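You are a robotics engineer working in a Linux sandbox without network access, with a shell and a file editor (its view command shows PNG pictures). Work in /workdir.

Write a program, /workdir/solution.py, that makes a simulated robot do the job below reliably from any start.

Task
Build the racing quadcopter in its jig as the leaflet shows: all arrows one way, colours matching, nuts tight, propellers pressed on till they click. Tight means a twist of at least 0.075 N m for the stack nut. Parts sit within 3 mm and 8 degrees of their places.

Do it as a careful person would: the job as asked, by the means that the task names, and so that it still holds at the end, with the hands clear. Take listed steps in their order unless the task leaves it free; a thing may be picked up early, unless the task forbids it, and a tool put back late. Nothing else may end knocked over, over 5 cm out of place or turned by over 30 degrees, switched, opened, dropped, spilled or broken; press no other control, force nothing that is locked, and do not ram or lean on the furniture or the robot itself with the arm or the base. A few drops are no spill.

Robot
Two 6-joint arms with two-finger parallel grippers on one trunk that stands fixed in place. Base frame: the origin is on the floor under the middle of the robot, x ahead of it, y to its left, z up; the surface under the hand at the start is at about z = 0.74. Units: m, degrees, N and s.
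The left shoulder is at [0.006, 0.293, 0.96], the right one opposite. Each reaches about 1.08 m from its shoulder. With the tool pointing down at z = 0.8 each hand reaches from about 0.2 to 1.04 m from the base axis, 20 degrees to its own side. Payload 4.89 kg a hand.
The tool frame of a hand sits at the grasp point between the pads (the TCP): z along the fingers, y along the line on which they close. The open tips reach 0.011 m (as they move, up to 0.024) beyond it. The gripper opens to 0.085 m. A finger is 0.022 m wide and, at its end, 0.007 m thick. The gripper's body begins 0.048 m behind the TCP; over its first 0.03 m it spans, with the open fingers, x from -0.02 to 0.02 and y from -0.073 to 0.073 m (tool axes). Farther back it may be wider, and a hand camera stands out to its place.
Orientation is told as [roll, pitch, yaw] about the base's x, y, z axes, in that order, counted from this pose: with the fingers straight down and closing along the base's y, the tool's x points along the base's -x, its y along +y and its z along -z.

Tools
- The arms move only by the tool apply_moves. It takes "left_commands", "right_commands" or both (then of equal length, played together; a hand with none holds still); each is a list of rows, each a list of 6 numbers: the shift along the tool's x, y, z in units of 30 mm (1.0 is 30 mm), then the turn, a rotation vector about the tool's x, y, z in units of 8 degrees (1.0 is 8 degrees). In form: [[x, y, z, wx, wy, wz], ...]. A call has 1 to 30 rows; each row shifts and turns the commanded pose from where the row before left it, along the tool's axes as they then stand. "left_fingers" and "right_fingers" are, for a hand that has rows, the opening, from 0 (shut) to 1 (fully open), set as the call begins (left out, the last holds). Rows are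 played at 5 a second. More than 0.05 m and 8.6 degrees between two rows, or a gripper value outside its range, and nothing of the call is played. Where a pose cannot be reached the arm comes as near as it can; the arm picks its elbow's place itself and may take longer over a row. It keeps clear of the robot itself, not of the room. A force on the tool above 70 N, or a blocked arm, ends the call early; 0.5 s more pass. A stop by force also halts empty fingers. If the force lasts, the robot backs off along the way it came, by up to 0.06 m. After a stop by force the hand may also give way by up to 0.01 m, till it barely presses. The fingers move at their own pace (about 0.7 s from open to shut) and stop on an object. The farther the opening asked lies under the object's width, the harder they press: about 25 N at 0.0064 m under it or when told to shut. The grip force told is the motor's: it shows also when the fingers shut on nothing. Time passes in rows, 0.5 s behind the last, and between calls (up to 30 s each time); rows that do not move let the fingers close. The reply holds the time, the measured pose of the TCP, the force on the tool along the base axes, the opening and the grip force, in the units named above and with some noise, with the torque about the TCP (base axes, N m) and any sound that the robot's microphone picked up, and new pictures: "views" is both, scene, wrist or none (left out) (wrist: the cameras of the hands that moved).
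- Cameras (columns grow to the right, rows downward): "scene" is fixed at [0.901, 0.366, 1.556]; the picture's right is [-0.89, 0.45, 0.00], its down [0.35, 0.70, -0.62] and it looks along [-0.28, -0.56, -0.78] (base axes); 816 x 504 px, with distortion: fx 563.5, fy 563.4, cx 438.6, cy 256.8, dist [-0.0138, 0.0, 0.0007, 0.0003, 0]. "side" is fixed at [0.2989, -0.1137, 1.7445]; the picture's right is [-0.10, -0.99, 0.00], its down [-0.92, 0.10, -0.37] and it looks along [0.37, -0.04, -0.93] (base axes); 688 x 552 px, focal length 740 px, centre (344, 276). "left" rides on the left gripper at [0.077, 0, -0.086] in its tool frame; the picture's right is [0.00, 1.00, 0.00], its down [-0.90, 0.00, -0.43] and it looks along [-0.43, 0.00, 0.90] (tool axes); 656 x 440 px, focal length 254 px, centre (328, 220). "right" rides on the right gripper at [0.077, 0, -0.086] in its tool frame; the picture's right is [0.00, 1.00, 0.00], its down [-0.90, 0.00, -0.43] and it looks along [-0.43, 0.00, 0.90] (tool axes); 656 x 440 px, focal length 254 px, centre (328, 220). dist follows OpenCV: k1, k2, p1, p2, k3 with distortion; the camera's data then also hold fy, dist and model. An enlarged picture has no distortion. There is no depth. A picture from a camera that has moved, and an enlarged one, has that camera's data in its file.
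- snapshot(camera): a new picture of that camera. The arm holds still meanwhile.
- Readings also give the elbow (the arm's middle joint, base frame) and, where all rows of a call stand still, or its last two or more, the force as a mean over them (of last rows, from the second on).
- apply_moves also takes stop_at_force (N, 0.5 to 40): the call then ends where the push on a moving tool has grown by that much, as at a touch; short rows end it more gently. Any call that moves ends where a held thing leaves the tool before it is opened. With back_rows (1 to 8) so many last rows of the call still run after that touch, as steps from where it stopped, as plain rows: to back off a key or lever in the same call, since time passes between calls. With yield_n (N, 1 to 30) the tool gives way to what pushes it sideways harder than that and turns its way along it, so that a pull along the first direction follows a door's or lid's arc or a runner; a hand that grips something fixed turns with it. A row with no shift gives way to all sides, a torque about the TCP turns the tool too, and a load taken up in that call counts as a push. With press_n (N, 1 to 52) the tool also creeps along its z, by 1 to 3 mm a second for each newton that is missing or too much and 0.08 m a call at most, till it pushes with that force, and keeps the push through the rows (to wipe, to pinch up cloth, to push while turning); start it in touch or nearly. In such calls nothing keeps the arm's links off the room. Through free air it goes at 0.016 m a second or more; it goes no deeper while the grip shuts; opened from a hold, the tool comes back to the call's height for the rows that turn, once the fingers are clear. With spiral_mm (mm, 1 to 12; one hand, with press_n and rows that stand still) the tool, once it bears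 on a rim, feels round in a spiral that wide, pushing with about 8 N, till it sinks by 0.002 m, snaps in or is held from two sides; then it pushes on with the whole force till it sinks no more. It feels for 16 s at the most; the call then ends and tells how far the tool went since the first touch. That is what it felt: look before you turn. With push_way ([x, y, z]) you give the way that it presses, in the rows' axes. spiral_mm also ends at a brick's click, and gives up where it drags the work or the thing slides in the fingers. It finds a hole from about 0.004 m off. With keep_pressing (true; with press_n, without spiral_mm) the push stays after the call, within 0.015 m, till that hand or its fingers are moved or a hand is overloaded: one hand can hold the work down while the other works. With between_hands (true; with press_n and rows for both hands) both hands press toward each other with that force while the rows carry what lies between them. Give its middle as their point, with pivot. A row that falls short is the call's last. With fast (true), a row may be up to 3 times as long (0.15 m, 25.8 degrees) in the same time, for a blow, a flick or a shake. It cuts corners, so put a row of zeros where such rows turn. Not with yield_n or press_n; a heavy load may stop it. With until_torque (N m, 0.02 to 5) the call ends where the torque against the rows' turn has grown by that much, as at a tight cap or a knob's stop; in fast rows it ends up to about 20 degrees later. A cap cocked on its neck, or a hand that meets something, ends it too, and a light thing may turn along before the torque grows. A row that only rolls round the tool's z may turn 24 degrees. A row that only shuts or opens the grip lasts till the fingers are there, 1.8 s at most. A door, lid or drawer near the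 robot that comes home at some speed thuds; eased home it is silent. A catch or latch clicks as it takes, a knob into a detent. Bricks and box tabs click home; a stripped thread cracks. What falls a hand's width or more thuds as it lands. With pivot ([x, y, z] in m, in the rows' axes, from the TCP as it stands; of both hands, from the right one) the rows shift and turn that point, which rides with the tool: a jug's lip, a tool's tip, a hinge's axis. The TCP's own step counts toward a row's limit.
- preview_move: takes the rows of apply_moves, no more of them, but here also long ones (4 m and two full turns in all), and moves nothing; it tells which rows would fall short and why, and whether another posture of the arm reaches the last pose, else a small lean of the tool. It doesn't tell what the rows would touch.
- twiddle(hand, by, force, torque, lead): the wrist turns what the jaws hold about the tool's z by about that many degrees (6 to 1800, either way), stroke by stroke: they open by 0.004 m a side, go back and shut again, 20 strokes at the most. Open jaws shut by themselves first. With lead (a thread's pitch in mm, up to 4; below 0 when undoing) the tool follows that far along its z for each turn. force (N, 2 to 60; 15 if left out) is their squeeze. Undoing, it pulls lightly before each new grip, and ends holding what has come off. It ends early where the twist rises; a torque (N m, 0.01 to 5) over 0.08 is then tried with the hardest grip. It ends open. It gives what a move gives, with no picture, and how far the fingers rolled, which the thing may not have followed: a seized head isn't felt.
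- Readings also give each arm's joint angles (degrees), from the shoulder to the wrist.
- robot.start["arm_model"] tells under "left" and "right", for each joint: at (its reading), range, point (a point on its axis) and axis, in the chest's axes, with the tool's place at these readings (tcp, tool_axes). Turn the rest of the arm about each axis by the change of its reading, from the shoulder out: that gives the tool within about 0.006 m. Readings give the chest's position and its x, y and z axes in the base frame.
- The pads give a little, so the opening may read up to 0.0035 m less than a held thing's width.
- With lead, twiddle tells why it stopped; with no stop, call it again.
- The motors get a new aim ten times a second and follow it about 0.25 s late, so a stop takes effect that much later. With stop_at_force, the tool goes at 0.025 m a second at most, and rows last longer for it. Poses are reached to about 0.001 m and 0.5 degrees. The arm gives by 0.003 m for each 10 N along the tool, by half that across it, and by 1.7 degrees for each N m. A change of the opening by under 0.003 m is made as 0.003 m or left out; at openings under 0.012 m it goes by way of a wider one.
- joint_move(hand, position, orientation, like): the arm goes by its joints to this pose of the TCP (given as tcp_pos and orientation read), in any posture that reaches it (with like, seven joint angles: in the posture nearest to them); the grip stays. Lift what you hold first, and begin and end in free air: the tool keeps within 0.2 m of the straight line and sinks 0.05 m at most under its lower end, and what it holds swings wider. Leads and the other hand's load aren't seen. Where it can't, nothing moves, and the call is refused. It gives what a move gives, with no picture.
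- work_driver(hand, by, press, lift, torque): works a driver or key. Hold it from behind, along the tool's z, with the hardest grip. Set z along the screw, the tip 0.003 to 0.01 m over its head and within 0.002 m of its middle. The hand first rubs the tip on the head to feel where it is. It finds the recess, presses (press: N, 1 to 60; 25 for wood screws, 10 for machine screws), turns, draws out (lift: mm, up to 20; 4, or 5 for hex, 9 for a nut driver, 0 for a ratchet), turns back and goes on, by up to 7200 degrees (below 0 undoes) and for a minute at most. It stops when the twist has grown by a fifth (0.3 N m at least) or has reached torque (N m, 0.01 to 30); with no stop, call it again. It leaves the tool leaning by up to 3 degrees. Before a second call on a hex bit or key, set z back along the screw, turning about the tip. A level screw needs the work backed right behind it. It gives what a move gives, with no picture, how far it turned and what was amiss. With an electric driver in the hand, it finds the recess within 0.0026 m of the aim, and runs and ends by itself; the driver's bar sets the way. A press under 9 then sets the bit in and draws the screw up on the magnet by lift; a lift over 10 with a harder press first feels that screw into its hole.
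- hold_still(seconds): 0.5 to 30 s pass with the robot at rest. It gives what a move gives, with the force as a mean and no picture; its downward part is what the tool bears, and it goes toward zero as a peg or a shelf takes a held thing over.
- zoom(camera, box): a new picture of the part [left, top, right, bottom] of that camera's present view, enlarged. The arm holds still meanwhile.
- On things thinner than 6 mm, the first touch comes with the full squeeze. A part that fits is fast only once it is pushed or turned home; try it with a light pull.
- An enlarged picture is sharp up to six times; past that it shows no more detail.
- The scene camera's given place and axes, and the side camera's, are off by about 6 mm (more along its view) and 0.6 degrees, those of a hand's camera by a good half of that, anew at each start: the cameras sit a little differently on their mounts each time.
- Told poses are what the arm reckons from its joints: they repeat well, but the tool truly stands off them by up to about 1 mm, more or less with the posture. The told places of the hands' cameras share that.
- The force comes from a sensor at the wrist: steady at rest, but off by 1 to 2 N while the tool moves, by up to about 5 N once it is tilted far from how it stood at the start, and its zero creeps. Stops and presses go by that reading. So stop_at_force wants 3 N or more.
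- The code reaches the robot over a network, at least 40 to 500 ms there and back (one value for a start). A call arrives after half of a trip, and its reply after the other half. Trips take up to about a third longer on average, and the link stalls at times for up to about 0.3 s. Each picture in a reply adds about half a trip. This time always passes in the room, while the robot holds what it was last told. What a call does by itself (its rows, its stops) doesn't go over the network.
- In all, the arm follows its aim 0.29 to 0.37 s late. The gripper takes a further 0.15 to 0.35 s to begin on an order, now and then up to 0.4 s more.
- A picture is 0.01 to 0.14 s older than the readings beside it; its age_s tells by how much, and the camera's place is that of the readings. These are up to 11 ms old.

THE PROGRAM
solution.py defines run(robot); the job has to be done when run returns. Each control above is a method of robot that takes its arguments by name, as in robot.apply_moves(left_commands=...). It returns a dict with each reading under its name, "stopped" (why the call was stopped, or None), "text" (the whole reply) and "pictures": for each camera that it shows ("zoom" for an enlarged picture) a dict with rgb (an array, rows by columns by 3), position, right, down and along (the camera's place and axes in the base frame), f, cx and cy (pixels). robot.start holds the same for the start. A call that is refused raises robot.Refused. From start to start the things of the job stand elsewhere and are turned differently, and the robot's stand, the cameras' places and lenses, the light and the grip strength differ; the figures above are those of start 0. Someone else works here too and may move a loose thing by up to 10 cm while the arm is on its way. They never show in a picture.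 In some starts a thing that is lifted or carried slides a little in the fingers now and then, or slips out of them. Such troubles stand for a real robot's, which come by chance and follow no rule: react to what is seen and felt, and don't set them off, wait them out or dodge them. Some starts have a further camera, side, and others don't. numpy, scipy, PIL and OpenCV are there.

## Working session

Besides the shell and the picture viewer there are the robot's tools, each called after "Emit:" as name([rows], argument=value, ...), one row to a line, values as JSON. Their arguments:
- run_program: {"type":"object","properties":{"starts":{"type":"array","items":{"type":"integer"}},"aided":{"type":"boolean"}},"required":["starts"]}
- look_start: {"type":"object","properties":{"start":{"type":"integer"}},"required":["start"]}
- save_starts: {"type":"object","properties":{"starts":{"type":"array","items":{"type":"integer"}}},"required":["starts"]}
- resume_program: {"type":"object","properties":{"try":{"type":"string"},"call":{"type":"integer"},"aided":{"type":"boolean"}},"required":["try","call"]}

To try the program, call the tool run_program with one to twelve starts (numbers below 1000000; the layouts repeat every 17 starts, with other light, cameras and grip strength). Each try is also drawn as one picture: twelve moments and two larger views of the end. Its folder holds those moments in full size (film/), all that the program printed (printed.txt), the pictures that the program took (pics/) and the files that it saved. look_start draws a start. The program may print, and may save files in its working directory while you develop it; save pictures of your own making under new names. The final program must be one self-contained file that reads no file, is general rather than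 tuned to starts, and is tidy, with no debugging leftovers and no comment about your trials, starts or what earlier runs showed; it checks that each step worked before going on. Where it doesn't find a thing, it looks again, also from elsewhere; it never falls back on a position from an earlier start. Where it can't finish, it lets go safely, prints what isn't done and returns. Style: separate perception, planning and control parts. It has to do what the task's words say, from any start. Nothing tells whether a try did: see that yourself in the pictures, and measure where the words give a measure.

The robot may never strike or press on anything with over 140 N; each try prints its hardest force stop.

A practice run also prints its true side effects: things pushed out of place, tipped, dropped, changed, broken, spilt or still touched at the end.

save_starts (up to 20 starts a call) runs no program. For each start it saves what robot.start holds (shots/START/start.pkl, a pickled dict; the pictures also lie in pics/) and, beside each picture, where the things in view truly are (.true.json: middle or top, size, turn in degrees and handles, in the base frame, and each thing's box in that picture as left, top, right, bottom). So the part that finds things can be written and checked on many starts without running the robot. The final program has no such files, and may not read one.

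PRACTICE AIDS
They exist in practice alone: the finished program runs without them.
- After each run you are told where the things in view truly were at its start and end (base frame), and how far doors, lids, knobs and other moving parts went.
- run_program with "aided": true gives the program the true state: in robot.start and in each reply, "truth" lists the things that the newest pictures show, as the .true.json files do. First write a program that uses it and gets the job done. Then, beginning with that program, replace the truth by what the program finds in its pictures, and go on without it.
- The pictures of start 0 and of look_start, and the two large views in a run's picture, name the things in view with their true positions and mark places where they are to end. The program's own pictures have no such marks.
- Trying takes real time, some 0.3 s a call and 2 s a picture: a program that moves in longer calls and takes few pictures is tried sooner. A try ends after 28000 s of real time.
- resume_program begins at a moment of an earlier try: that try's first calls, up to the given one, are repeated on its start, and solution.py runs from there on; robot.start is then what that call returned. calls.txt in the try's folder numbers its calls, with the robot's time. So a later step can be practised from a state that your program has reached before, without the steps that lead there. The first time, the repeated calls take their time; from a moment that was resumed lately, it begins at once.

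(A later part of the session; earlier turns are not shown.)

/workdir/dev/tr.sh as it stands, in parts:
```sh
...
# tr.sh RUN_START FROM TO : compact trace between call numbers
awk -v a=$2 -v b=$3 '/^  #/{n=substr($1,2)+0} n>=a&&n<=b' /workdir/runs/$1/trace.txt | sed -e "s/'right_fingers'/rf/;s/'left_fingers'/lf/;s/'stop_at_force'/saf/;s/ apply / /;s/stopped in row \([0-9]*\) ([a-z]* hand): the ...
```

```bash
cd /workdir; for s in 2 7 13 0; do echo == $s; grep -nE "^(SLIP|LOCATE|ODD|RESCUE|SHIFT|STOCK|CALIB|real)|heard: th|left the tool" runs/023_start$s/trace.txt | cut -c1-200 | grep -v "STOCK" ; done
```

```text
== 2
25:CALIB right 5 0.98 [0.3, 1.32, 6.59, -0.58, -0.26, 0.38] [664.06, -181.56, 739.57, -103.17, 0.0, 0.0]
61:CALIB left 5 0.95 [-1.38, -1.22, 6.86, -0.45, -0.04, 0.09] [665.04, -181.49, 739.57, -102.87, 0.0, 0.0]
179:SHIFT red motor arm left [1055.95, 4.28, 739.57, 135.55, 0.0, 0.0] [117.42, 4.11, 31.09, -150.0, -10.0, 17.32] [865.06, -158.29, 739.57, 90.55, 0.0, 0.0]
206:LOCATE red motor arm [845.97, -89.09, 738.51, 94.63, 0.28, -0.02] tilt 0 filled 1.11 share 0.90 sup 871
238:SHIFT blue motor arm left [840.22, 51.23, 739.57, 88.74, 0.0, 0.0] [110.3, 0.0, 32.54, -105.0, 0.0, 0.0] [753.57, 21.73, 739.57, 88.74, 0.0, 0.0]
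292:  #230 t=375.9 apply r 7  p=[663.1, -181.4, 850.0] o=[0.0, -0.2, 77.4] F=[0.7, -0.2, 0.5] w=29.7 g=1.7 stopped in row 7 (right hand): the held thing left the tool; the commanded pose is now the me
295:SLIP speed controller [662.93, -181.9, 828.52, -102.9, -0.08, 0.12]
302:LOCATE speed controller [713.81, -196.54, 776.11, 162.27, 27.48, 85.45] tilt 90 filled 0.41 share 0.94 sup 351
303:RESCUE speed controller right [725.55, -200.36, 801.23, 162.19, 6.13, 18.79] [718.36, 7.49, 760.97, -45.25, 42.61, 42.24] 10
323:LOCATE speed controller [702.2, 23.92, 740.02, 44.66, 0.1, -0.49] tilt 0 filled 1.35 share 1.00 sup 907
361:  #286 t=485.3 apply r 2  p=[735.7, -62.5, 802.9] o=[0.1, 0.1, 45.4] F=[-0.6, 0.0, -0.6] w=0.0 g=32.8 stopped in row 2 (right hand): the held thing left the tool; the commanded pose is now the mea
364:SLIP spacer sleeve [735.49, -62.64, 776.97, -0.0, -0.0, -0.0]
375:ODD spacer sleeve [[736.0, -60.0]]
382:LOCATE spacer sleeve [736.52, -61.38, 738.3, 179.4, 0.52, -0.06] tilt 1 filled 0.73 share 0.97 sup 238
739:SHIFT red propeller right [796.87, -475.25, 739.57, 93.41, 0.0, 0.0] [-4.28, 0.0, 27.21, 180.0, -0.0, -10.0] [774.0, -480.0, 739.57, 93.41, 0.0, 0.0]
817:real 2582
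== 7
25:CALIB right 5 0.96 [-0.07, -1.36, -4.14, -0.15, 0.02, -0.22] [714.68, -231.11, 740.07, -102.44, 0.0, 0.0]
61:CALIB left 5 0.98 [3.96, -1.31, 0.03, 0.11, 0.25, -0.22] [714.43, -231.38, 740.07, -102.57, 0.0, 0.0]
239:SHIFT blue motor arm right [1029.78, 19.18, 740.07, 172.85, 0.0, 0.0] [117.42, 4.11, 31.09, -150.0, -10.0, 17.32] [955.44, -25.73, 740.07, 172.85, 0.0, 0.0]
292:  #236 t=373.7 apply r 13  p=[746.6, -79.0, 800.9] o=[-0.1, 0.1, -15.8] F=[0.2, -1.1, -0.2] w=19.4 g=2.3 stopped in row 1 (right hand): the held thing left the tool; the commanded pose is now the 
295:SLIP speed controller [746.45, -78.86, 779.6, 164.4, -0.0, -0.0]
302:LOCATE speed controller [749.55, -59.86, 764.74, -105.56, 133.61, -40.02] tilt 139 filled 0.01 share 0.45 sup -164
307:ODD speed controller [[749.0, -67.0], [966.0, 224.0]]
314:LOCATE speed controller [748.26, -67.39, 740.66, 162.82, -0.15, -0.28] tilt 0 filled 1.38 share 0.96 sup 832
700:SHIFT red propeller right [545.41, -633.89, 740.07, 128.0, 0.0, 0.0] [4.28, -0.0, 27.21, 180.0, 0.0, 10.0] [540.0, -570.0, 740.07, 128.0, 0.0, 0.0]
726:  #572 t=1474.7 apply r 17  p=[610.3, -306.0, 838.8] o=[-0.2, -0.2, -0.5] F=[0.3, -0.2, -0.1] w=0.0 g=27.0 stopped in row 11 (right hand): the held thing left the tool; the commanded pose is now t
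729:SLIP red propeller [610.1, -306.04, 811.66, 179.75, -0.1, -0.2]
736:LOCATE red propeller [595.87, -359.8, 739.19, 155.27, 0.31, 0.0] tilt 0 filled 0.84 share 0.98 sup 444
799:real 2448
== 13
25:CALIB right 5 0.99 [-1.86, -1.92, -0.24, -0.26, 0.27, -0.05] [664.0, -181.55, 739.37, -102.69, 0.0, 0.0]
61:CALIB left 5 0.94 [-3.37, -2.85, 3.55, -0.23, 0.14, -0.67] [664.23, -181.15, 739.37, -102.07, 0.0, 0.0]
140:LOCATE red motor arm [718.9, 0.41, 739.12, 70.28, -7.76, -28.21] tilt 29 filled 0.88 share 0.51 sup -248
145:ODD red motor arm [[745.0, 74.0], [743.0, 336.0], [690.0, 347.0], [860.0, 281.0], [812.0, 344.0], [872.0, 332.0], [917.0, 269.0], [929.0, 320.0], [942.0, 395.0], [844.0, 474.0], [957.0, 508.0], [9
152:LOCATE red motor arm [719.64, 5.23, 737.51, 70.47, 0.33, -0.16] tilt 0 filled 1.05 share 0.89 sup 849
191:  #155 t=266.4 apply r 3  p=[503.2, -114.6, 820.2] o=[0.0, 0.0, -53.3] F=[-0.8, 0.2, -0.4] w=0.0 g=22.5 stopped in row 3 (right hand): the held thing left the tool; the commanded pose is now the m
194:SLIP blue motor arm [436.15, -27.16, 787.95, -52.48, 0.0, 0.0]
201:LOCATE blue motor arm [430.63, -198.53, 742.19, 44.59, -1.92, 0.14] tilt 2 filled 0.08 share 0.88 sup 49
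206:ODD blue motor arm [[489.0, -87.0], [286.0, -94.0], [293.0, -35.0], [690.0, 347.0], [743.0, 336.0], [860.0, 281.0], [812.0, 344.0], [917.0, 269.0], [872.0, 332.0], [929.0, 320.0], [942.0, 395.0], 
213:LOCATE blue motor arm [452.4, -26.83, 737.86, -58.48, 0.13, -0.67] tilt 1 filled 1.17 share 0.87 sup 807
242:SHIFT red motor arm right [845.21, 8.84, 739.37, 101.57, 0.0, 0.0] [109.22, 4.03, 32.17, -75.0, -9.66, -2.59] [814.13, -30.06, 739.37, 101.57, 0.0, 0.0]
267:LOCATE red motor arm [820.35, -28.29, 738.6, 104.7, 0.56, 0.02] tilt 1 filled 1.14 share 0.88 sup 821
277:  #221 t=392.9 apply r 3  p=[792.6, 77.3, 819.9] o=[0.0, 0.1, 104.3] F=[0.5, 0.2, 0.0] w=0.0 g=23.8 stopped in row 3 (right hand): the held thing left the tool; the commanded pose is now the measu
280:SLIP red motor arm [821.54, -29.61, 788.13, 105.23, 0.0, -0.0]
291:ODD red motor arm [[803.0, 50.0], [859.0, 281.0], [799.0, 295.0], [914.0, 271.0], [741.0, 338.0], [871.0, 333.0], [812.0, 344.0], [927.0, 322.0], [690.0, 347.0], [943.0, 397.0], [844.0, 474.0], [9
298:LOCATE red motor arm [827.32, -19.36, 738.36, 110.64, 0.47, -0.13] tilt 0 filled 1.14 share 0.89 sup 864
356:SHIFT speed controller right [828.0, -221.46, 739.37, -89.0, 0.0, 0.0] [0.0, 0.0, 21.35, 90.0, 0.0, 0.0] [810.0, -264.0, 739.37, -44.0, 0.0, 0.0]
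487:LOCATE spacer sleeve [647.87, -158.27, 790.59, -176.75, 109.66, -141.83] tilt 179 filled 0.09 share 0.87 sup 131
492:ODD spacer sleeve [[286.0, -94.0], [293.0, -35.0], [799.0, 295.0], [859.0, 281.0], [914.0, 271.0], [741.0, 338.0], [690.0, 347.0], [812.0, 344.0], [871.0, 333.0], [927.0, 322.0], [943.0, 397.0], [
499:LOCATE spacer sleeve [271.84, -140.49, 756.52, 25.69, -111.69, 97.3] tilt 148 filled 0.40 share 0.36 sup -157
506:LOCATE spacer sleeve [280.87, -106.61, 748.03, 36.97, -105.78, 18.58] tilt 107 filled 0.46 share 0.38 sup -121
513:LOCATE spacer sleeve [851.47, 267.33, 760.21, 169.81, 58.82, -169.12] tilt 179 filled 0.67 share 0.53 sup -45
548:ODD spacer sleeve [[256.0, 18.0]]
561:LOCATE spacer sleeve [647.97, -158.29, 790.84, 89.65, 177.8, 17.87] tilt 179 filled 0.09 share 0.87 sup 130
596:ODD spacer sleeve [[291.0, -109.0], [289.0, -40.0], [338.0, 112.0], [359.0, 200.0], [991.0, -478.0], [740.0, 333.0], [688.0, 344.0], [264.0, 172.0], [375.0, 277.0], [682.0, 436.0]]
603:LOCATE spacer sleeve [278.28, -150.73, 752.43, 63.9, -45.56, -94.55] tilt 105 filled 0.41 share 0.28 sup -157
610:LOCATE spacer sleeve [283.32, -105.49, 750.55, 28.91, -90.42, -77.07] tilt 119 filled 0.41 share 0.29 sup -154
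617:LOCATE spacer sleeve [303.5, 186.16, 808.1, -72.71, 60.53, 48.26] tilt 77 filled 0.29 share 0.37 sup -59
624:LOCATE spacer sleeve [332.97, 265.96, 803.62, -174.89, -84.22, 4.76] tilt 84 filled 0.30 share 0.29 sup -77
631:LOCATE spacer sleeve [995.3, -448.17, 846.82, 124.98, -42.22, -146.89] tilt 153 filled 0.33 share 0.56 sup -15
638:LOCATE spacer sleeve [683.21, 334.09, 756.0, -49.16, 18.05, 73.07] tilt 75 filled 0.68 share 0.33 sup -131
645:LOCATE spacer sleeve [693.52, 331.82, 759.68, -62.04, -26.73, -112.15] tilt 115 filled 0.62 share 0.33 sup -152
652:LOCATE spacer sleeve [277.89, 237.69, 815.89, 145.32, -109.68, -37.05] tilt 116 filled 0.56 share 0.44 sup -45
659:LOCATE spacer sleeve [647.91, -158.09, 790.01, -144.36, -70.51, -164.67] tilt 179 filled 0.07 share 0.87 sup 129
661:real 1268
== 0
25:CALIB right 5 0.99 [1.03, -2.3, 4.15, 0.14, -0.22, 0.22] [664.88, -181.36, 739.97, -102.73, 0.0, 0.0]
61:CALIB left 5 0.98 [3.86, 0.86, 2.01, -0.02, -0.04, -0.05] [665.45, -181.18, 739.97, -102.66, 0.0, 0.0]
180:SHIFT red motor arm right [753.37, 5.0, 739.97, 10.75, 0.0, 0.0] [106.27, -1.08, 32.17, 15.0, 2.59, -9.66] [719.64, 3.43, 739.97, 10.75, 0.0, 0.0]
358:SHIFT spacer sleeve right [803.91, 102.76, 739.97, 0.0, 0.0, 0.0] [-5.2, -3.0, 26.54, 30.0, 0.0, 0.0] [792.0, 78.0, 739.97, 0.0, 0.0, 0.0]
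557:SHIFT stack nut right [687.34, -591.2, 739.97, 0.0, 0.0, 0.0] [-2.14, 3.71, 27.3, -60.0, -8.66, -5.0] [648.0, -534.0, 739.97, 0.0, 0.0, 0.0]
649:  #506 t=1369.9 apply r 2  p=[452.2, -475.7, 805.3] o=[0.0, -0.2, -99.1] F=[0.0, 1.1, -0.3] w=0.0 g=18.4 stopped in row 2 (right hand): the held thing left the tool; the commanded pose is now the 
652:SLIP blue propeller [452.29, -476.04, 778.57, 80.84, 0.0, 0.0]
657:ODD blue propeller [[495.0, -457.0]]
664:LOCATE blue propeller [494.21, -456.87, 751.37, -69.05, -37.36, 175.53] tilt 179 filled 1.44 share 0.98 sup 709
665:RESCUE blue propeller right [493.54, -447.45, 768.13, -87.11, -39.83, -2.59] [509.78, -415.14, 789.96, -16.72, 21.86, 72.79] 64
684:LOCATE blue propeller [518.65, -427.41, 746.79, 171.89, 89.19, -13.96] tilt 90 filled 0.92 share 1.00 sup 522
685:RESCUE blue propeller right [517.41, -433.59, 766.49, -8.9, 0.15, -0.82] [469.61, -403.16, 799.44, -16.72, -17.26, -57.46] 90
698:LOCATE blue propeller [604.45, -459.29, 746.99, -10.92, 88.23, -16.07] tilt 90 filled 0.76 share 0.99 sup 453
699:RESCUE blue propeller right [603.56, -465.32, 766.76, -10.33, -0.21, 0.64] [593.25, -385.84, 800.42, -166.7, -14.72, 62.28] 90
718:LOCATE blue propeller [541.87, -469.88, 739.95, 165.85, -0.25, 0.13] tilt 0 filled 1.27 share 0.99 sup 580
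745:LOCATE blue propeller [557.69, -372.14, 739.79, -16.96, -0.26, 0.0] tilt 0 filled 1.28 share 0.99 sup 593
808:SHIFT blue propeller right [531.34, -556.06, 739.97, 76.31, 0.0, 0.0] [6.0, -0.0, 27.17, 180.0, 0.0, 0.0] [540.0, -516.0, 739.97, 76.31, 0.0, 0.0]
855:real 2620
```

View /workdir/runs/023_start13/film.png

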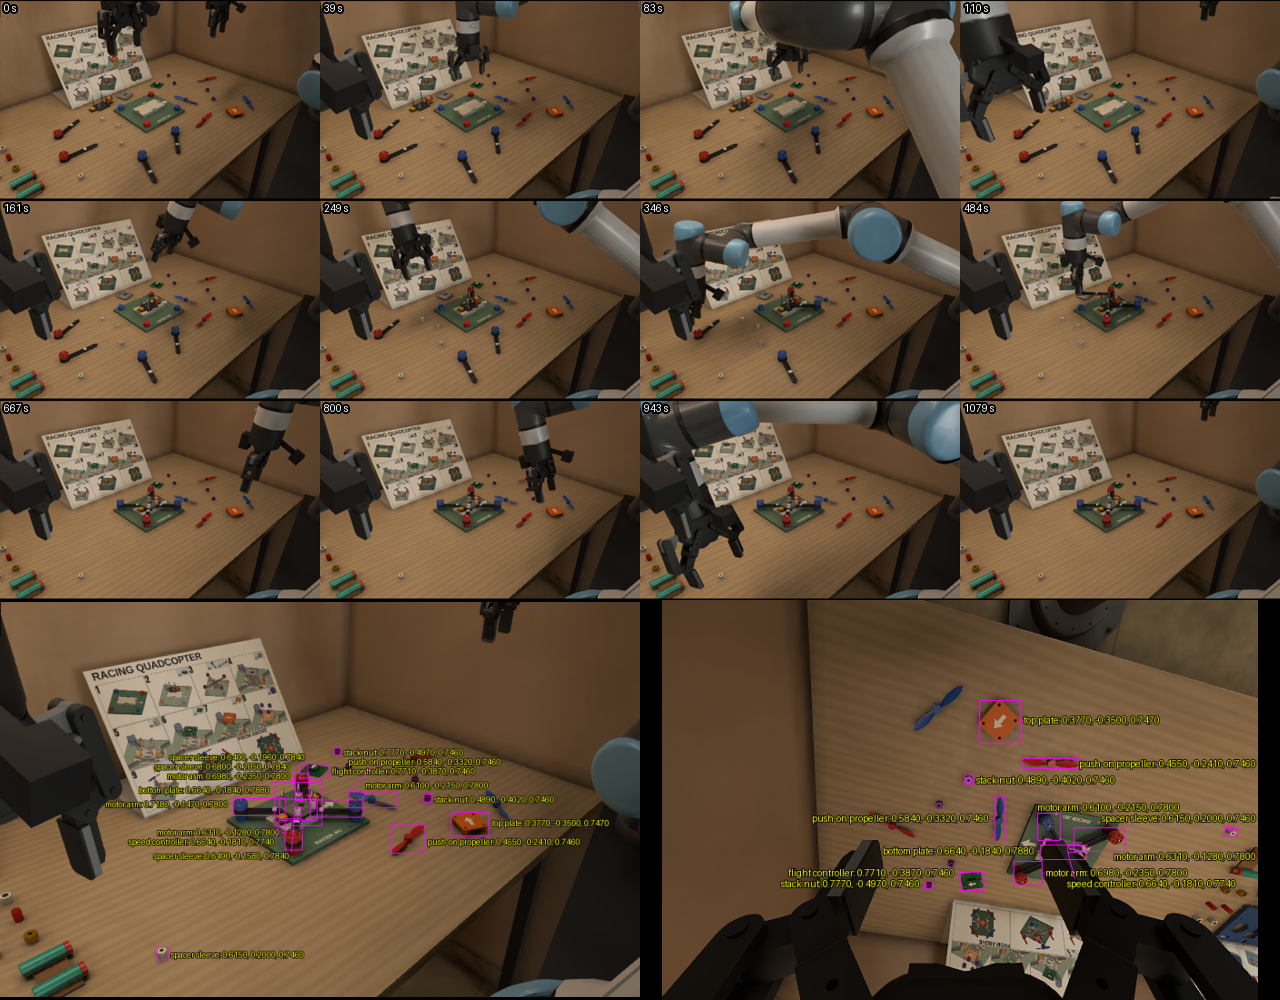

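```bash
cd /workdir && sed -n '440,492p' runs/023_start13/trace.txt | sed -e "s/'right_fingers'/rf/;s/'stop_at_force'/saf/;s/ apply / /;s/, /,/g" | cut -c1-170; grep -h "^SEAT" runs/023_*/trace.txt | awk '{print}' | grep sleeve
```

```text
GRASP spacer sleeve [0.07,0.11,-0.0,0.0,-0.0,-0.0] share 0.89 sup 40
  #346 t=595.3 r 2  p=[772.4,-35.5,802.8] o=[-0.2,0.0,-45.1] F=[0.1,0.2,-0.3] w=12.6 g=29.7
  #347 t=597.9 r 9  p=[639.4,-197.2,853.1] o=[0.1,0.0,-57.6] F=[0.2,1.3,0.0] w=12.6 g=29.9
  #348 pic127 right f=1090.4
HELD spacer sleeve [0.05,-0.02,-0.08,0.0,-0.0,-0.0] share 0.96 sup 50
TARGET bottom plate [-0.98,0.02,0.17,0.26,0.0,0.0] share 0.81 sup 102
  #349 t=599.4 r 2  p=[639.9,-195.7,843.1] o=[0.0,-0.1,-57.6] F=[0.1,-0.2,0.3] w=12.6 g=30.1
  #350 t=600.5 r 2  p=[639.1,-196.1,843.7] o=[-0.4,-0.1,-57.6] F=[0.5,0.1,0.1] w=12.6 g=29.9
  #351 t=601.8 r 2  p=[639.7,-195.4,843.7] o=[-0.4,-0.1,-57.6] F=[-0.4,0.5,-0.3] w=12.6 g=29.3
  #352 t=605.0 r 11 {saf: 8.0} p=[639.7,-195.8,804.0] o=[0.1,-0.1,-57.6] F=[0.8,0.8,0.9] w=12.6 g=29.8 stopped in row 11 (right hand): the force on the tool changed by as
DEPTH spacer sleeve [0.39,0.28,-0.72,0.05,0.3,0.0]
  #353 t=606.9 r 4 {rf: 0.216} p=[639.7,-195.8,804.0] o=[0.1,-0.1,-57.6] F=[0.9,0.8,0.2] w=18.1 g=0.1
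  #354 t=608.5 r 4  p=[639.4,-195.9,858.4] o=[0.1,-0.1,-57.6] F=[0.8,0.6,-0.2] w=18.1 g=0.1
  #355 pic128 right f=1165.2
SEAT spacer sleeve [-0.1,0.04,0.23,0.0,0.0,0.0] share 0.79 sup 38
  #356 t=611.6 r 10 {rf: 1.0} p=[753.2,-32.3,941.7] o=[-0.2,17.0,0.1] F=[0.4,0.0,-0.3] w=84.7 g=0.1
  #357 pic129 right f=405.1
  #358 t=614.2 r 8 {rf: 1.0} p=[597.5,-181.4,988.6] o=[0.1,-22.5,-0.1] F=[-0.1,0.5,-0.5] w=84.7 g=0.1
  #359 pic130 right f=441.4
  #360 t=616.9 r 8 {rf: 1.0} p=[757.5,-341.9,932.0] o=[0.1,19.5,-0.1] F=[1.0,0.0,-0.7] w=84.7 g=0.1
  #361 pic131 right f=395.6
  #362 t=620.9 r 14 {rf: 0.24} p=[618.2,31.8,820.5] o=[0.0,0.2,29.7] F=[0.4,0.8,0.1] w=20.4 g=0.0
  #363 pic132 right f=1523.4
CONFIRM spacer sleeve [0.29,-1.56,0.0,0.0,0.0,0.0] share 1.00 sup 78
  #364 t=622.3 r 2  p=[618.0,30.5,781.6] o=[0.2,-0.1,30.3] F=[0.4,-0.1,-0.3] w=20.4 g=0.0
  #365 t=623.9 r 4 {saf: 5.0} p=[618.5,30.1,765.3] o=[0.2,-0.1,29.7] F=[0.0,0.6,0.2] w=20.4 g=0.0
  #366 t=625.8 r 4 {rf: 0.0} p=[618.4,30.1,765.4] o=[-0.3,-0.1,29.7] F=[-0.5,0.5,0.5] w=12.6 g=29.9
  #367 pic133 right f=1521.6
GRASP spacer sleeve [0.02,0.19,-0.0,0.0,0.0,-0.0] share 0.98 sup 51
  #368 t=627.3 r 2  p=[618.5,30.1,802.1] o=[-0.3,-0.1,29.7] F=[0.1,0.6,-0.9] w=12.6 g=29.8
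  #369 t=630.3 r 7  p=[648.6,-155.4,853.8] o=[-0.3,-0.2,17.3] F=[-0.5,1.4,0.4] w=12.6 g=29.8
  #370 pic134 right f=1191.9
HELD spacer sleeve [0.05,-0.03,0.02,0.0,0.0,0.0] share 0.98 sup 52
TARGET bottom plate [0.62,0.21,-0.22,-0.26,0.0,0.0] share 0.73 sup 63
  #371 t=631.9 r 2  p=[647.9,-158.1,843.0] o=[-0.3,-0.1,16.8] F=[-0.2,0.5,0.9] w=12.6 g=29.9
  #372 t=635.1 r 11 {saf: 8.0} p=[647.6,-158.8,803.4] o=[-0.3,-0.2,16.8] F=[0.9,1.0,1.1] w=12.6 g=30.1 stopped in row 11 (right hand): the force on the tool changed by as
DEPTH spacer sleeve [-0.83,-0.86,-0.4,-0.09,-0.0,-0.1]
  #373 t=637.0 r 4 {rf: 0.216} p=[647.6,-158.8,803.4] o=[-0.3,-0.2,16.8] F=[1.2,0.4,0.6] w=18.1 g=0.0
  #374 t=638.6 r 4  p=[647.8,-158.6,858.4] o=[-0.3,-0.2,16.8] F=[0.4,0.9,-0.5] w=18.1 g=0.1
  #375 pic135 right f=1158.6
SEAT spacer sleeve [0.41,0.13,-1.88,0.0,0.0,0.0] share 0.47 sup -24
  #376 t=642.0 r 7 {rf: 1.0} p=[753.0,-33.1,940.8] o=[0.0,17.2,0.1] F=[0.8,0.5,-0.3] w=85.1 g=0.1
  #377 pic136 right f=403.6
  #378 t=644.8 r 8 {rf: 1.0} p=[598.4,-181.9,988.7] o=[-0.1,-22.0,0.3] F=[-0.5,0.2,0.4] w=85.1 g=0.1
  #379 pic137 right f=444.5
  #380 t=647.4 r 8 {rf: 1.0} p=[758.9,-341.7,933.1] o=[0.2,19.3,0.1] F=[1.0,0.7,0.5] w=85.1 g=0.1
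  #381 pic138 right f=398.5
LOCATE spacer sleeve [647.87,-158.27,790.59,-176.75,109.66,-141.83] tilt 179 filled 0.09 share 0.87 sup 131
  #382 t=658.1 r 8 {rf: 1.0} p=[640.5,-157.8,1002.0] o=[-0.1,9.1,0.0] F=[0.1,0.7,-0.8] w=85.1 g=0.1
  #383 pic139 right f=463.3
  #384 t=660.2 r 5 {rf: 1.0} p=[780.6,-158.4,1001.9] o=[0.0,9.3,0.1] F=[-0.1,0.7,0.2] w=85.1 g=0.1
  #385 pic140 right f=464.6
ODD spacer sleeve [[286.0,-94.0],[293.0,-35.0],[799.0,295.0],[859.0,281.0],[914.0,271.0],[741.0,338.0],[690.0,347.0],[812.0,344.0],[871.0,333.0],[927.0,322.0],[943.0,397.
SEAT spacer sleeve [0.35, 0.43, -0.15, 0.0, 0.0, 0.0] share 0.85 sup 48
SEAT spacer sleeve [-0.21, 0.1, -1.05, 0.0, 0.0, 0.0] share 0.74 sup 28
SEAT spacer sleeve [0.32, 0.16, 0.65, 0.0, 0.0, 0.0] share 0.81 sup 39
SEAT spacer sleeve [0.52, 0.18, -0.77, 0.0, 0.0, 0.0] share 0.81 sup 39
SEAT spacer sleeve [-0.28, -0.24, 1.07, 0.0, 0.0, 0.0] share 0.79 sup 38
SEAT spacer sleeve [-0.1, 0.04, 0.23, 0.0, 0.0, 0.0] share 0.79 sup 38
SEAT spacer sleeve [0.41, 0.13, -1.88, 0.0, 0.0, 0.0] share 0.47 sup -24
SEAT spacer sleeve [-0.03, -0.05, 0.19, 0.0, 0.0, 0.0] share 0.86 sup 50
SEAT spacer sleeve [-0.26, 0.02, -0.52, 0.0, 0.0, 0.0] share 0.83 sup 45
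SEAT spacer sleeve [-0.32, -0.21, 0.69, 0.0, 0.0, 0.0] share 0.72 sup 23
SEAT spacer sleeve [0.23, -0.04, -0.39, 0.0, 0.0, 0.0] share 0.82 sup 42
SEAT spacer sleeve [0.31, 0.24, -0.32, 0.0, 0.0, 0.0] share 0.72 sup 23
SEAT spacer sleeve [-0.26, 0.14, -0.17, 0.0, 0.0, 0.0] share 0.69 sup 18
SEAT spacer sleeve [-0.03, -0.03, 0.14, 0.0, 0.0, 0.0] share 0.77 sup 32
SEAT spacer sleeve [-0.46, -0.19, -1.55, 0.0, 0.0, 0.0] share 0.74 sup 27
```

```bash
cd /workdir && cat dev/lib.py; cat src/20_outline.py src/30_edges.py src/35_measure.py
```

```text
"""exec(open('dev/lib.py').read()) gives the whole library plus picture helpers."""
import glob as _g, pickle, json, sys, time
for _f in sorted(_g.glob('/workdir/src/*.py')): exec(compile(open(_f).read(),_f,'exec'))
np.set_printoptions(suppress=True,linewidth=170,precision=2)
def f6(F): return np.round([*F[:3,3],yaw_of(F),*step_of(F@pose(yaw=-yaw_of(F)))[3:5]],2).tolist()
def gam(im,g=.6): return (255*(im/255.)**g).astype('u1')
def mont(ims,n,path='/tmp/m.png',scale=1):
    ims=[cv2.resize(i,None,fx=scale,fy=scale,interpolation=cv2.INTER_AREA) if scale!=1 else i for i in ims]; h=max(i.shape[0] for i in ims); w=max(i.shape[1] for i in ims)
    ims=[np.pad(i,((0,h-i.shape[0]),(0,w-i.shape[1]),(0,0))) for i in ims]
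    while len(ims)%n: ims.append(ims[0]*0)
    cv2.imwrite(path,np.vstack([np.hstack(ims[i:i+n]) for i in range(0,len(ims),n)])[:,:,::-1])
def loadlog(run):
    L=pickle.load(open((_g.glob(f'/workdir/runs/{run}/log.pkl')+_g.glob(f'/workdir/runs/{run}*/log.pkl'))[0],'rb'))
    for l in L:
        if 'png' in l: l['pic']['rgb']=cv2.imdecode(l['png'],1)
    return L
def view_of(l,corr=None):
    s=l.get('side','right')
    return View(l['pic'],1000*np.array(l['read'][s+'_tcp_pos']),l.get('correction',np.eye(4)) if corr is None else corr,1000*l['read'][s+'_grip_width'],l.get('table_tint'))
def draw(view,outline,F,im=None,col=(0,255,0),blinds=()):
    if im is None: im=gam(view.rgb,.7)
    e=outline.seen(view,F,blinds)
    for u in view.project(apply(F,e.points)):
        i,j=int(round(u[1])),int(round(u[0])); im[i:i+2,j]=col; im[i,j:j+2]=col
    return im
def ortho(v,F,hx,hy,res,grid=10):
    X,Y=np.meshgrid(np.arange(-hx,hx,res),np.arange(hy,-hy,-res))
    uv=v.project(apply(F,np.stack([X,Y,X*0],-1))).astype('f4')
    im=gam(cv2.remap(v.rgb,uv,None,cv2.INTER_LINEAR),.7)
    if grid:
        o=im.copy()
        for x in np.arange(-(hx//grid)*grid,hx,grid): o[:,min(int(round((x+hx)/res)),o.shape[1]-1)]=(255,255,0) if x==0 else (0,255,255)
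        for y in np.arange(-(hy//grid)*grid,hy,grid): o[min(int(round((hy-y)/res)),o.shape[0]-1)]=(255,255,0) if y==0 else (0,255,255)
        im=(0.7*im+0.3*o).astype('u1')
    return im
def truth(n):
    out=[]
    for f in _g.glob(f'/workdir/shots/{n%17}/**/*.true.json',recursive=True):
        for t in json.load(open(f))['things']:
            if not any(o['name']==t['name'] and o['centre']==t['centre'] for o in out): out.append(t)
    return out
def note(*a): pass
# ======================================================================================
# Outlines: the edges of a thing that show in a picture
# ======================================================================================

LIGHTER, EITHER, DARKER = 1, 0, -1      # the inside of an edge, against its outside
NEAR, ALWAYS, FAR = 1, 0, -1            # on which side of the thing an edge shows, seen from above
ABOVE, BELOW = 2, -2                    # edges on a face that is seen from above, or from below
FAINT_EDGE = 0.025

Edges = namedtuple("Edges", "points tangents shade side")


def edges_of(points, tangents, shade, side):
    count = len(points)
    return Edges(np.asarray(points, float), unit(np.asarray(tangents, float)),
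                 np.full(count, float(shade)), np.full(count, float(side)))


def joined(pieces):
    return Edges(*(np.concatenate(column) for column in zip(*pieces)))


def line(start, end, shade=EITHER, side=ABOVE, gap=2.0):
    """A straight edge, with the inside on its left."""
    start, end = np.asarray(start, float), np.asarray(end, float)
    count = max(2, round(np.linalg.norm(end - start) / gap))
    points = start + np.outer((np.arange(count) + 1.0) / (count + 1.0), end - start)
    return edges_of(points, np.tile(end - start, (count, 1)), shade, side)


def polygon(corners, z, shade=EITHER, side=ABOVE, gap=2.0):
    return joined([line((*a, z), (*b, z), shade, side, gap)
                   for a, b in zip(corners, [*corners[1:], corners[0]])])


def rectangle(x0, x1, half_width, z, shade=EITHER, side=ABOVE, gap=2.0, trim=0.0):
    y = half_width
    ends = [((x0 + trim, -y), (x1 - trim, -y)), ((x1, trim - y), (x1, y - trim)),
            ((x1 - trim, y), (x0 + trim, y)), ((x0, y - trim), (x0, trim - y))]
    return joined([line((*a, z), (*b, z), shade, side, gap) for a, b in ends])


def arrow(tail, neck, tip, shaft, head, z, shade, gap=1.5):
    return polygon([(tail, -shaft), (neck, -shaft), (neck, -head), (tip, 0), (neck, head),
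                    (neck, shaft), (tail, shaft)], z, shade, gap=gap)


def circle(x, y, z, radius, shade=EITHER, side=ABOVE, count=20):
    turn = (np.arange(count) + 0.5) * 2 * np.pi / count
    c, s, zero = np.cos(turn), np.sin(turn), np.zeros(count)
    return edges_of(np.stack([x + radius * c, y + radius * s, z + zero], 1),
                    np.stack([-s, c, zero], 1), shade, side)


def moved(edges, frame):
    return edges._replace(points=apply(frame, edges.points),
                          tangents=edges.tangents @ frame[:3, :3].T)


def chain(corners, foot, top, gap=2.0):
    """The edges of an upright wall: its foot where it faces the camera, else its top."""
    return joined([line((*a, z), (*b, z), side=side, gap=gap)
                   for a, b in zip(corners, corners[1:]) for z, side in ((foot, NEAR), (top, FAR))])


def picked(edges, which):
    return Edges(*(column[which] for column in edges))


class Outline:
    """Fixed edges, and upright rods (x, y, radius, foot, top) whose edges move with the view.

    With a shape, the edges that the thing itself hides are left out."""

    def __init__(self, pieces, rods=(), shape=None):
        self.edges, self.rods, self.shape = joined(pieces), list(rods), shape

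    def seen(self, view, frame, blinds=()):
        """The edges that the view shows of a thing at frame."""
        eye = apply(inverse(frame), view.frame[:3, 3])
        pieces = [self.edges]
        for x, y, radius, foot, top in self.rods:
            dy, dx = radius * unit(np.array([eye[0] - x, y - eye[1]]))
            pieces.append(line((x + dx, y + dy, foot), (x + dx, y + dy, top), side=ALWAYS, gap=1.0))
            pieces.append(line((x - dx, y - dy, top), (x - dx, y - dy, foot), side=ALWAYS, gap=1.0))
        edges = joined(pieces)
        to_eye = unit(eye - edges.points)
        facing = (to_eye * np.cross(edges.tangents, [0.0, 0.0, 1.0])).sum(1) * np.sign(to_eye[:, 2])
        keep = np.where(np.abs(edges.side) == ABOVE, to_eye[:, 2] * edges.side > 0.4,
                        (edges.side == ALWAYS) | (facing * edges.side > 0.05))
        if self.shape:
            rays = edges.points + np.geomspace(1.0, 60.0, 14)[:, None, None] * to_eye
            keep &= self.shape(rays).min(0) > -0.3
        return picked(edges, keep & view.shows(apply(frame, edges.points), blinds))
# ======================================================================================
# Perception: pictures, and fitting the parts' outlines to the edges in them
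# ======================================================================================

class View:
    """A picture with its camera's pose and the boxes (the fingers) that hide things in it."""

    def __init__(self, picture, grasp_point, correction, opening, table_tint):
        left, _, right = np.linalg.svd(
            np.stack([picture["right"], picture["down"], picture["along"]], axis=1))
        self.hand = pose(*grasp_point)
        self.hand[:3, :3] = left @ right @ CAMERA[:3, :3].T
        self.frame = self.hand @ CAMERA @ correction
        self.blinds = placed_boxes(self.hand, finger_boxes(opening + 1.0, grow=1.0))
        self.rgb = np.asarray(picture["rgb"])
        self.table_tint = table_tint
        self.f = float(picture["f"])
        self.centre = np.array([picture["cx"] - 0.5, picture["cy"] - 0.5])
        self._blurred = {}
        self._fields = {}

    def blurred(self, sigma):
        sigma = 0.7 * 2.0 ** max(0, round(math.log2(sigma / 0.7)))
        if sigma not in self._blurred:
            self._blurred[sigma] = cv2.GaussianBlur(self.rgb.astype(np.float32), (0, 0), sigma)
        return self._blurred[sigma]

    def field(self, sigma):
        sigma = 0.7 * 2.0 ** max(0, round(math.log2(sigma / 0.7)))
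        if sigma not in self._fields:
            self._fields[sigma] = edge_field(self, sigma)
        return self._fields[sigma]

    def pixels(self, in_camera):
        return self.centre + self.f * in_camera[..., :2] / np.maximum(in_camera[..., 2:], 1.0)

    def project(self, points):
        return self.pixels(apply(inverse(self.frame), points))

    def on_level(self, pixels, z):
        """Where the rays through these pixels meet the level z."""
        flat = (np.asarray(pixels, float) - self.centre) / self.f
        rays = np.concatenate([flat, np.ones_like(flat[..., :1])], -1) @ self.frame[:3, :3].T
        eye = self.frame[:3, 3]
        return eye + rays * ((z - eye[2]) / np.minimum(rays[..., 2:], -1e-3))

    def density(self, point):
        """Pixels for each mm at this point."""
        return self.f / max(apply(inverse(self.frame), point)[2], 1.0)

    def shows(self, points, blinds=(), border=3.0):
        height, width = self.rgb.shape[:2]
        uv = self.project(points)
        shown = ((uv > border) & (uv < [width - 1 - border, height - 1 - border])).all(-1)
        for frame, half in (*self.blinds, *blinds):
            local = inverse(frame)
            eye = apply(local, self.frame[:3, 3])
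            rays = apply(local, points) - eye
            rays[np.abs(rays) < 1e-6] = 1e-6
            first, second = (-half - eye) / rays, (half - eye) / rays
            enter = np.minimum(first, second).max(-1)
            leave = np.maximum(first, second).min(-1)
            shown &= ~((enter < leave) & (enter < 1.0) & (leave > 0.0))
        return shown

    def sample(self, pixels, sigma=0.7):
        flat = np.asarray(pixels, np.float32).reshape(-1, 2)
        rows = -(-len(flat) // 1024)
        grid = np.zeros((rows * 1024, 2), np.float32)
        grid[:len(flat)] = flat
        colours = cv2.remap(self.blurred(sigma), grid.reshape(rows, 1024, 2), None,
                            cv2.INTER_LINEAR, borderMode=cv2.BORDER_REPLICATE)
        return colours.reshape(-1, 3)[:len(flat)].reshape(*np.shape(pixels)[:-1], 3)


def edge_strength(inner, outer, shade):
    """The contrast between the colours on an edge's two sides; shade tells the lighter side."""
    level = 0.5 * (inner + outer).mean(-1) + 25.0
    change = (inner - outer) / level[..., None]
    light = change.mean(-1)
    tint = inner / (inner.mean(-1, keepdims=True) + 12.0) \
        - outer / (outer.mean(-1, keepdims=True) + 12.0)
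    strength = np.sqrt(light ** 2 + 0.5 * (tint ** 2).sum(-1))
    return np.where(light * shade < 0, 0.0, strength)


def seek_edges(view, pixels, normals, shade, reach):
    """For each pixel, how far along its normal the best edge lies, and how strong that is."""
    step = max(0.75, reach / 7.0)
    count = max(3, math.ceil(reach / step))
    offsets = step * np.arange(-count - 2, count + 3)
    tangents = normals[:, ::-1] * [1, -1]
    line = pixels[:, None] + offsets[None, :, None] * normals[:, None]
    profile = sum(view.sample(line + along * step * tangents[:, None], step)
                  for along in (-3.0, -1.5, 0.0, 1.5, 3.0)) / 5.0
    strength = edge_strength(profile[:, :-2], profile[:, 2:], shade[:, None])
    before, middle, after = strength[:, :-2], strength[:, 1:-1], strength[:, 2:]
    offsets = offsets[2:-2]
    merit = np.sqrt(middle) * (1.0 - 0.5 * (offsets / offsets[-1]) ** 2)
    best = np.where((middle >= before) & (middle >= after), merit, 0.0).argmax(1)
    rows = np.arange(len(pixels))
    a, b, c = before[rows, best], middle[rows, best], after[rows, best]
    peak = (b >= a) & (b >= c)
    between = np.where(peak, 0.5 * (c - a) / np.maximum(2 * b - a - c, 1e-6), 0.0)
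    return offsets[best] + step * between, np.where(peak, b, 0.0)


def image_edges(view, edges, frame):
    """The pixels and outward normals of edges that stand at frame in the camera's axes."""
    points = apply(frame, edges.points)
    pixels = view.pixels(points)
    tangents = unit(view.pixels(points + 0.1 * edges.tangents @ frame[:3, :3].T) - pixels)
    return pixels, tangents[:, ::-1] * [-1, 1]


Sighting = namedtuple("Sighting", "view outline blinds")


def fit_edges(sightings, frames, spread, reaches):
    """Finds the parameters with which each sighting's outline lies on its picture's edges.

    frames(parameters) gives each outline's pose in its camera's axes. The parameters are
    expected within spread of zero; reaches are the widths of the search, round by round (mm).
    Returns the parameters, and for each point of the outlines whether it met an edge."""
    spread = np.asarray(spread, float)
    values = np.zeros(len(spread))
    met = np.zeros(1, bool)
    for reach in reaches:
        now = frames(values)
        varied = [frames(values + 1e-3 * row) for row in np.eye(len(values))]
        slopes, gaps, trust, fine = [], [], [], []
        for index, (view, outline, blinds) in enumerate(sightings):
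            edges = outline.seen(view, view.frame @ now[index], blinds)
            if len(edges.points) < 4:
                continue
            pixels, normals = image_edges(view, edges, now[index])
            density = view.f / np.median(apply(now[index], edges.points)[:, 2])
            gap, strength = seek_edges(view, pixels, normals, edges.shade, reach * density)
            slope = [((view.pixels(apply(other[index], edges.points)) - pixels) * normals).sum(1)
                     for other in varied]
            slopes.append(np.stack(slope, 1) / 1e-3 / density)
            gaps.append(gap / density)
            trust.append(np.clip((strength - FAINT_EDGE) / (3 * FAINT_EDGE), 0.0, 1.0))
            fine.append(np.full(len(gap), max(0.2 * reaches[-1], 0.5 / density)))
        if not gaps:
            return values, np.zeros(1, bool)
        slopes, gaps, trust, fine = map(np.concatenate, (slopes, gaps, trust, fine))
        change = np.zeros(len(values))
        for scale in (0.6, 0.4, 0.25, 0.15, 0.15):
            noise = np.maximum(scale * reach, fine)
            weight = trust / (1.0 + ((gaps - slopes @ change) / noise) ** 2) ** 2 / noise ** 2 / 3
            normal = slopes.T @ (slopes * weight[:, None]) + np.diag(spread ** -2.0)
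            change = np.linalg.solve(normal, slopes.T @ (weight * gaps) - values / spread ** 2)
        values = values + change
        met = (np.abs(gaps - slopes @ change) < 3.2 * fine) & (trust > 0.1)
    return values, met
# ======================================================================================
# Perception: measuring a thing's pose, and calibrating a hand's camera
# ======================================================================================

FINE_REACHES = (2.0, 1.2, 0.8, 0.5, 0.4)

# share is how much of the outline met edges, support by how many points that outweighs the rest.
Fit = namedtuple("Fit", "frame share support")


def refine(views, outline, frame, spread, reaches, blinds=(), about=pose(), slack=0.0):
    """Fits an outline near frame. spread is how far each of the six nudges may go in the axes
    about, which are given in the outline's, and slack how far the views may disagree."""
    spread = np.concatenate([spread, np.full(2 * len(views), slack)])
    free = np.flatnonzero(spread)
    starts = [inverse(view.frame) @ frame @ about for view in views]

    def steps(values):
        step = np.zeros(len(spread))
        step[free] = values
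        return nudge(step[:6]) @ inverse(about), step[6:].reshape(-1, 2)

    def frames(values):
        change, shifts = steps(values)
        return [pose(*shift) @ start @ change for start, shift in zip(starts, shifts)]

    values, met = fit_edges([Sighting(view, outline, blinds) for view in views], frames, spread[free],
                            reaches)
    return Fit(frame @ about @ steps(values)[0], float(met.mean()), int(met.sum() - 1.5 * (~met).sum()))


def best_of(fits):
    return max(fits, key=lambda fit: fit.support)


def calibrate(views, jig_frame):
    """Fits the camera's true place on its hand, and the jig's pose, to several views of the jig."""
    def jig_at(values):
        return jig_frame @ pose(*values[6:])

    def frames(values):
        return [inverse(view.hand @ CAMERA @ nudge(values[:6])) @ jig_at(values) for view in views]

    sightings = [Sighting(view, JIG.outline, ()) for view in views]
    spread = [5, 5, 5, 0.7, 0.7, 0.7, 8, 8, 0.01, 2]
    values, met = fit_edges(sightings, frames, spread, (9, 7, 5, 3, 2, 1.2, 0.8, 0.6))
    return nudge(values[:6]), jig_at(values), float(met.mean())
```

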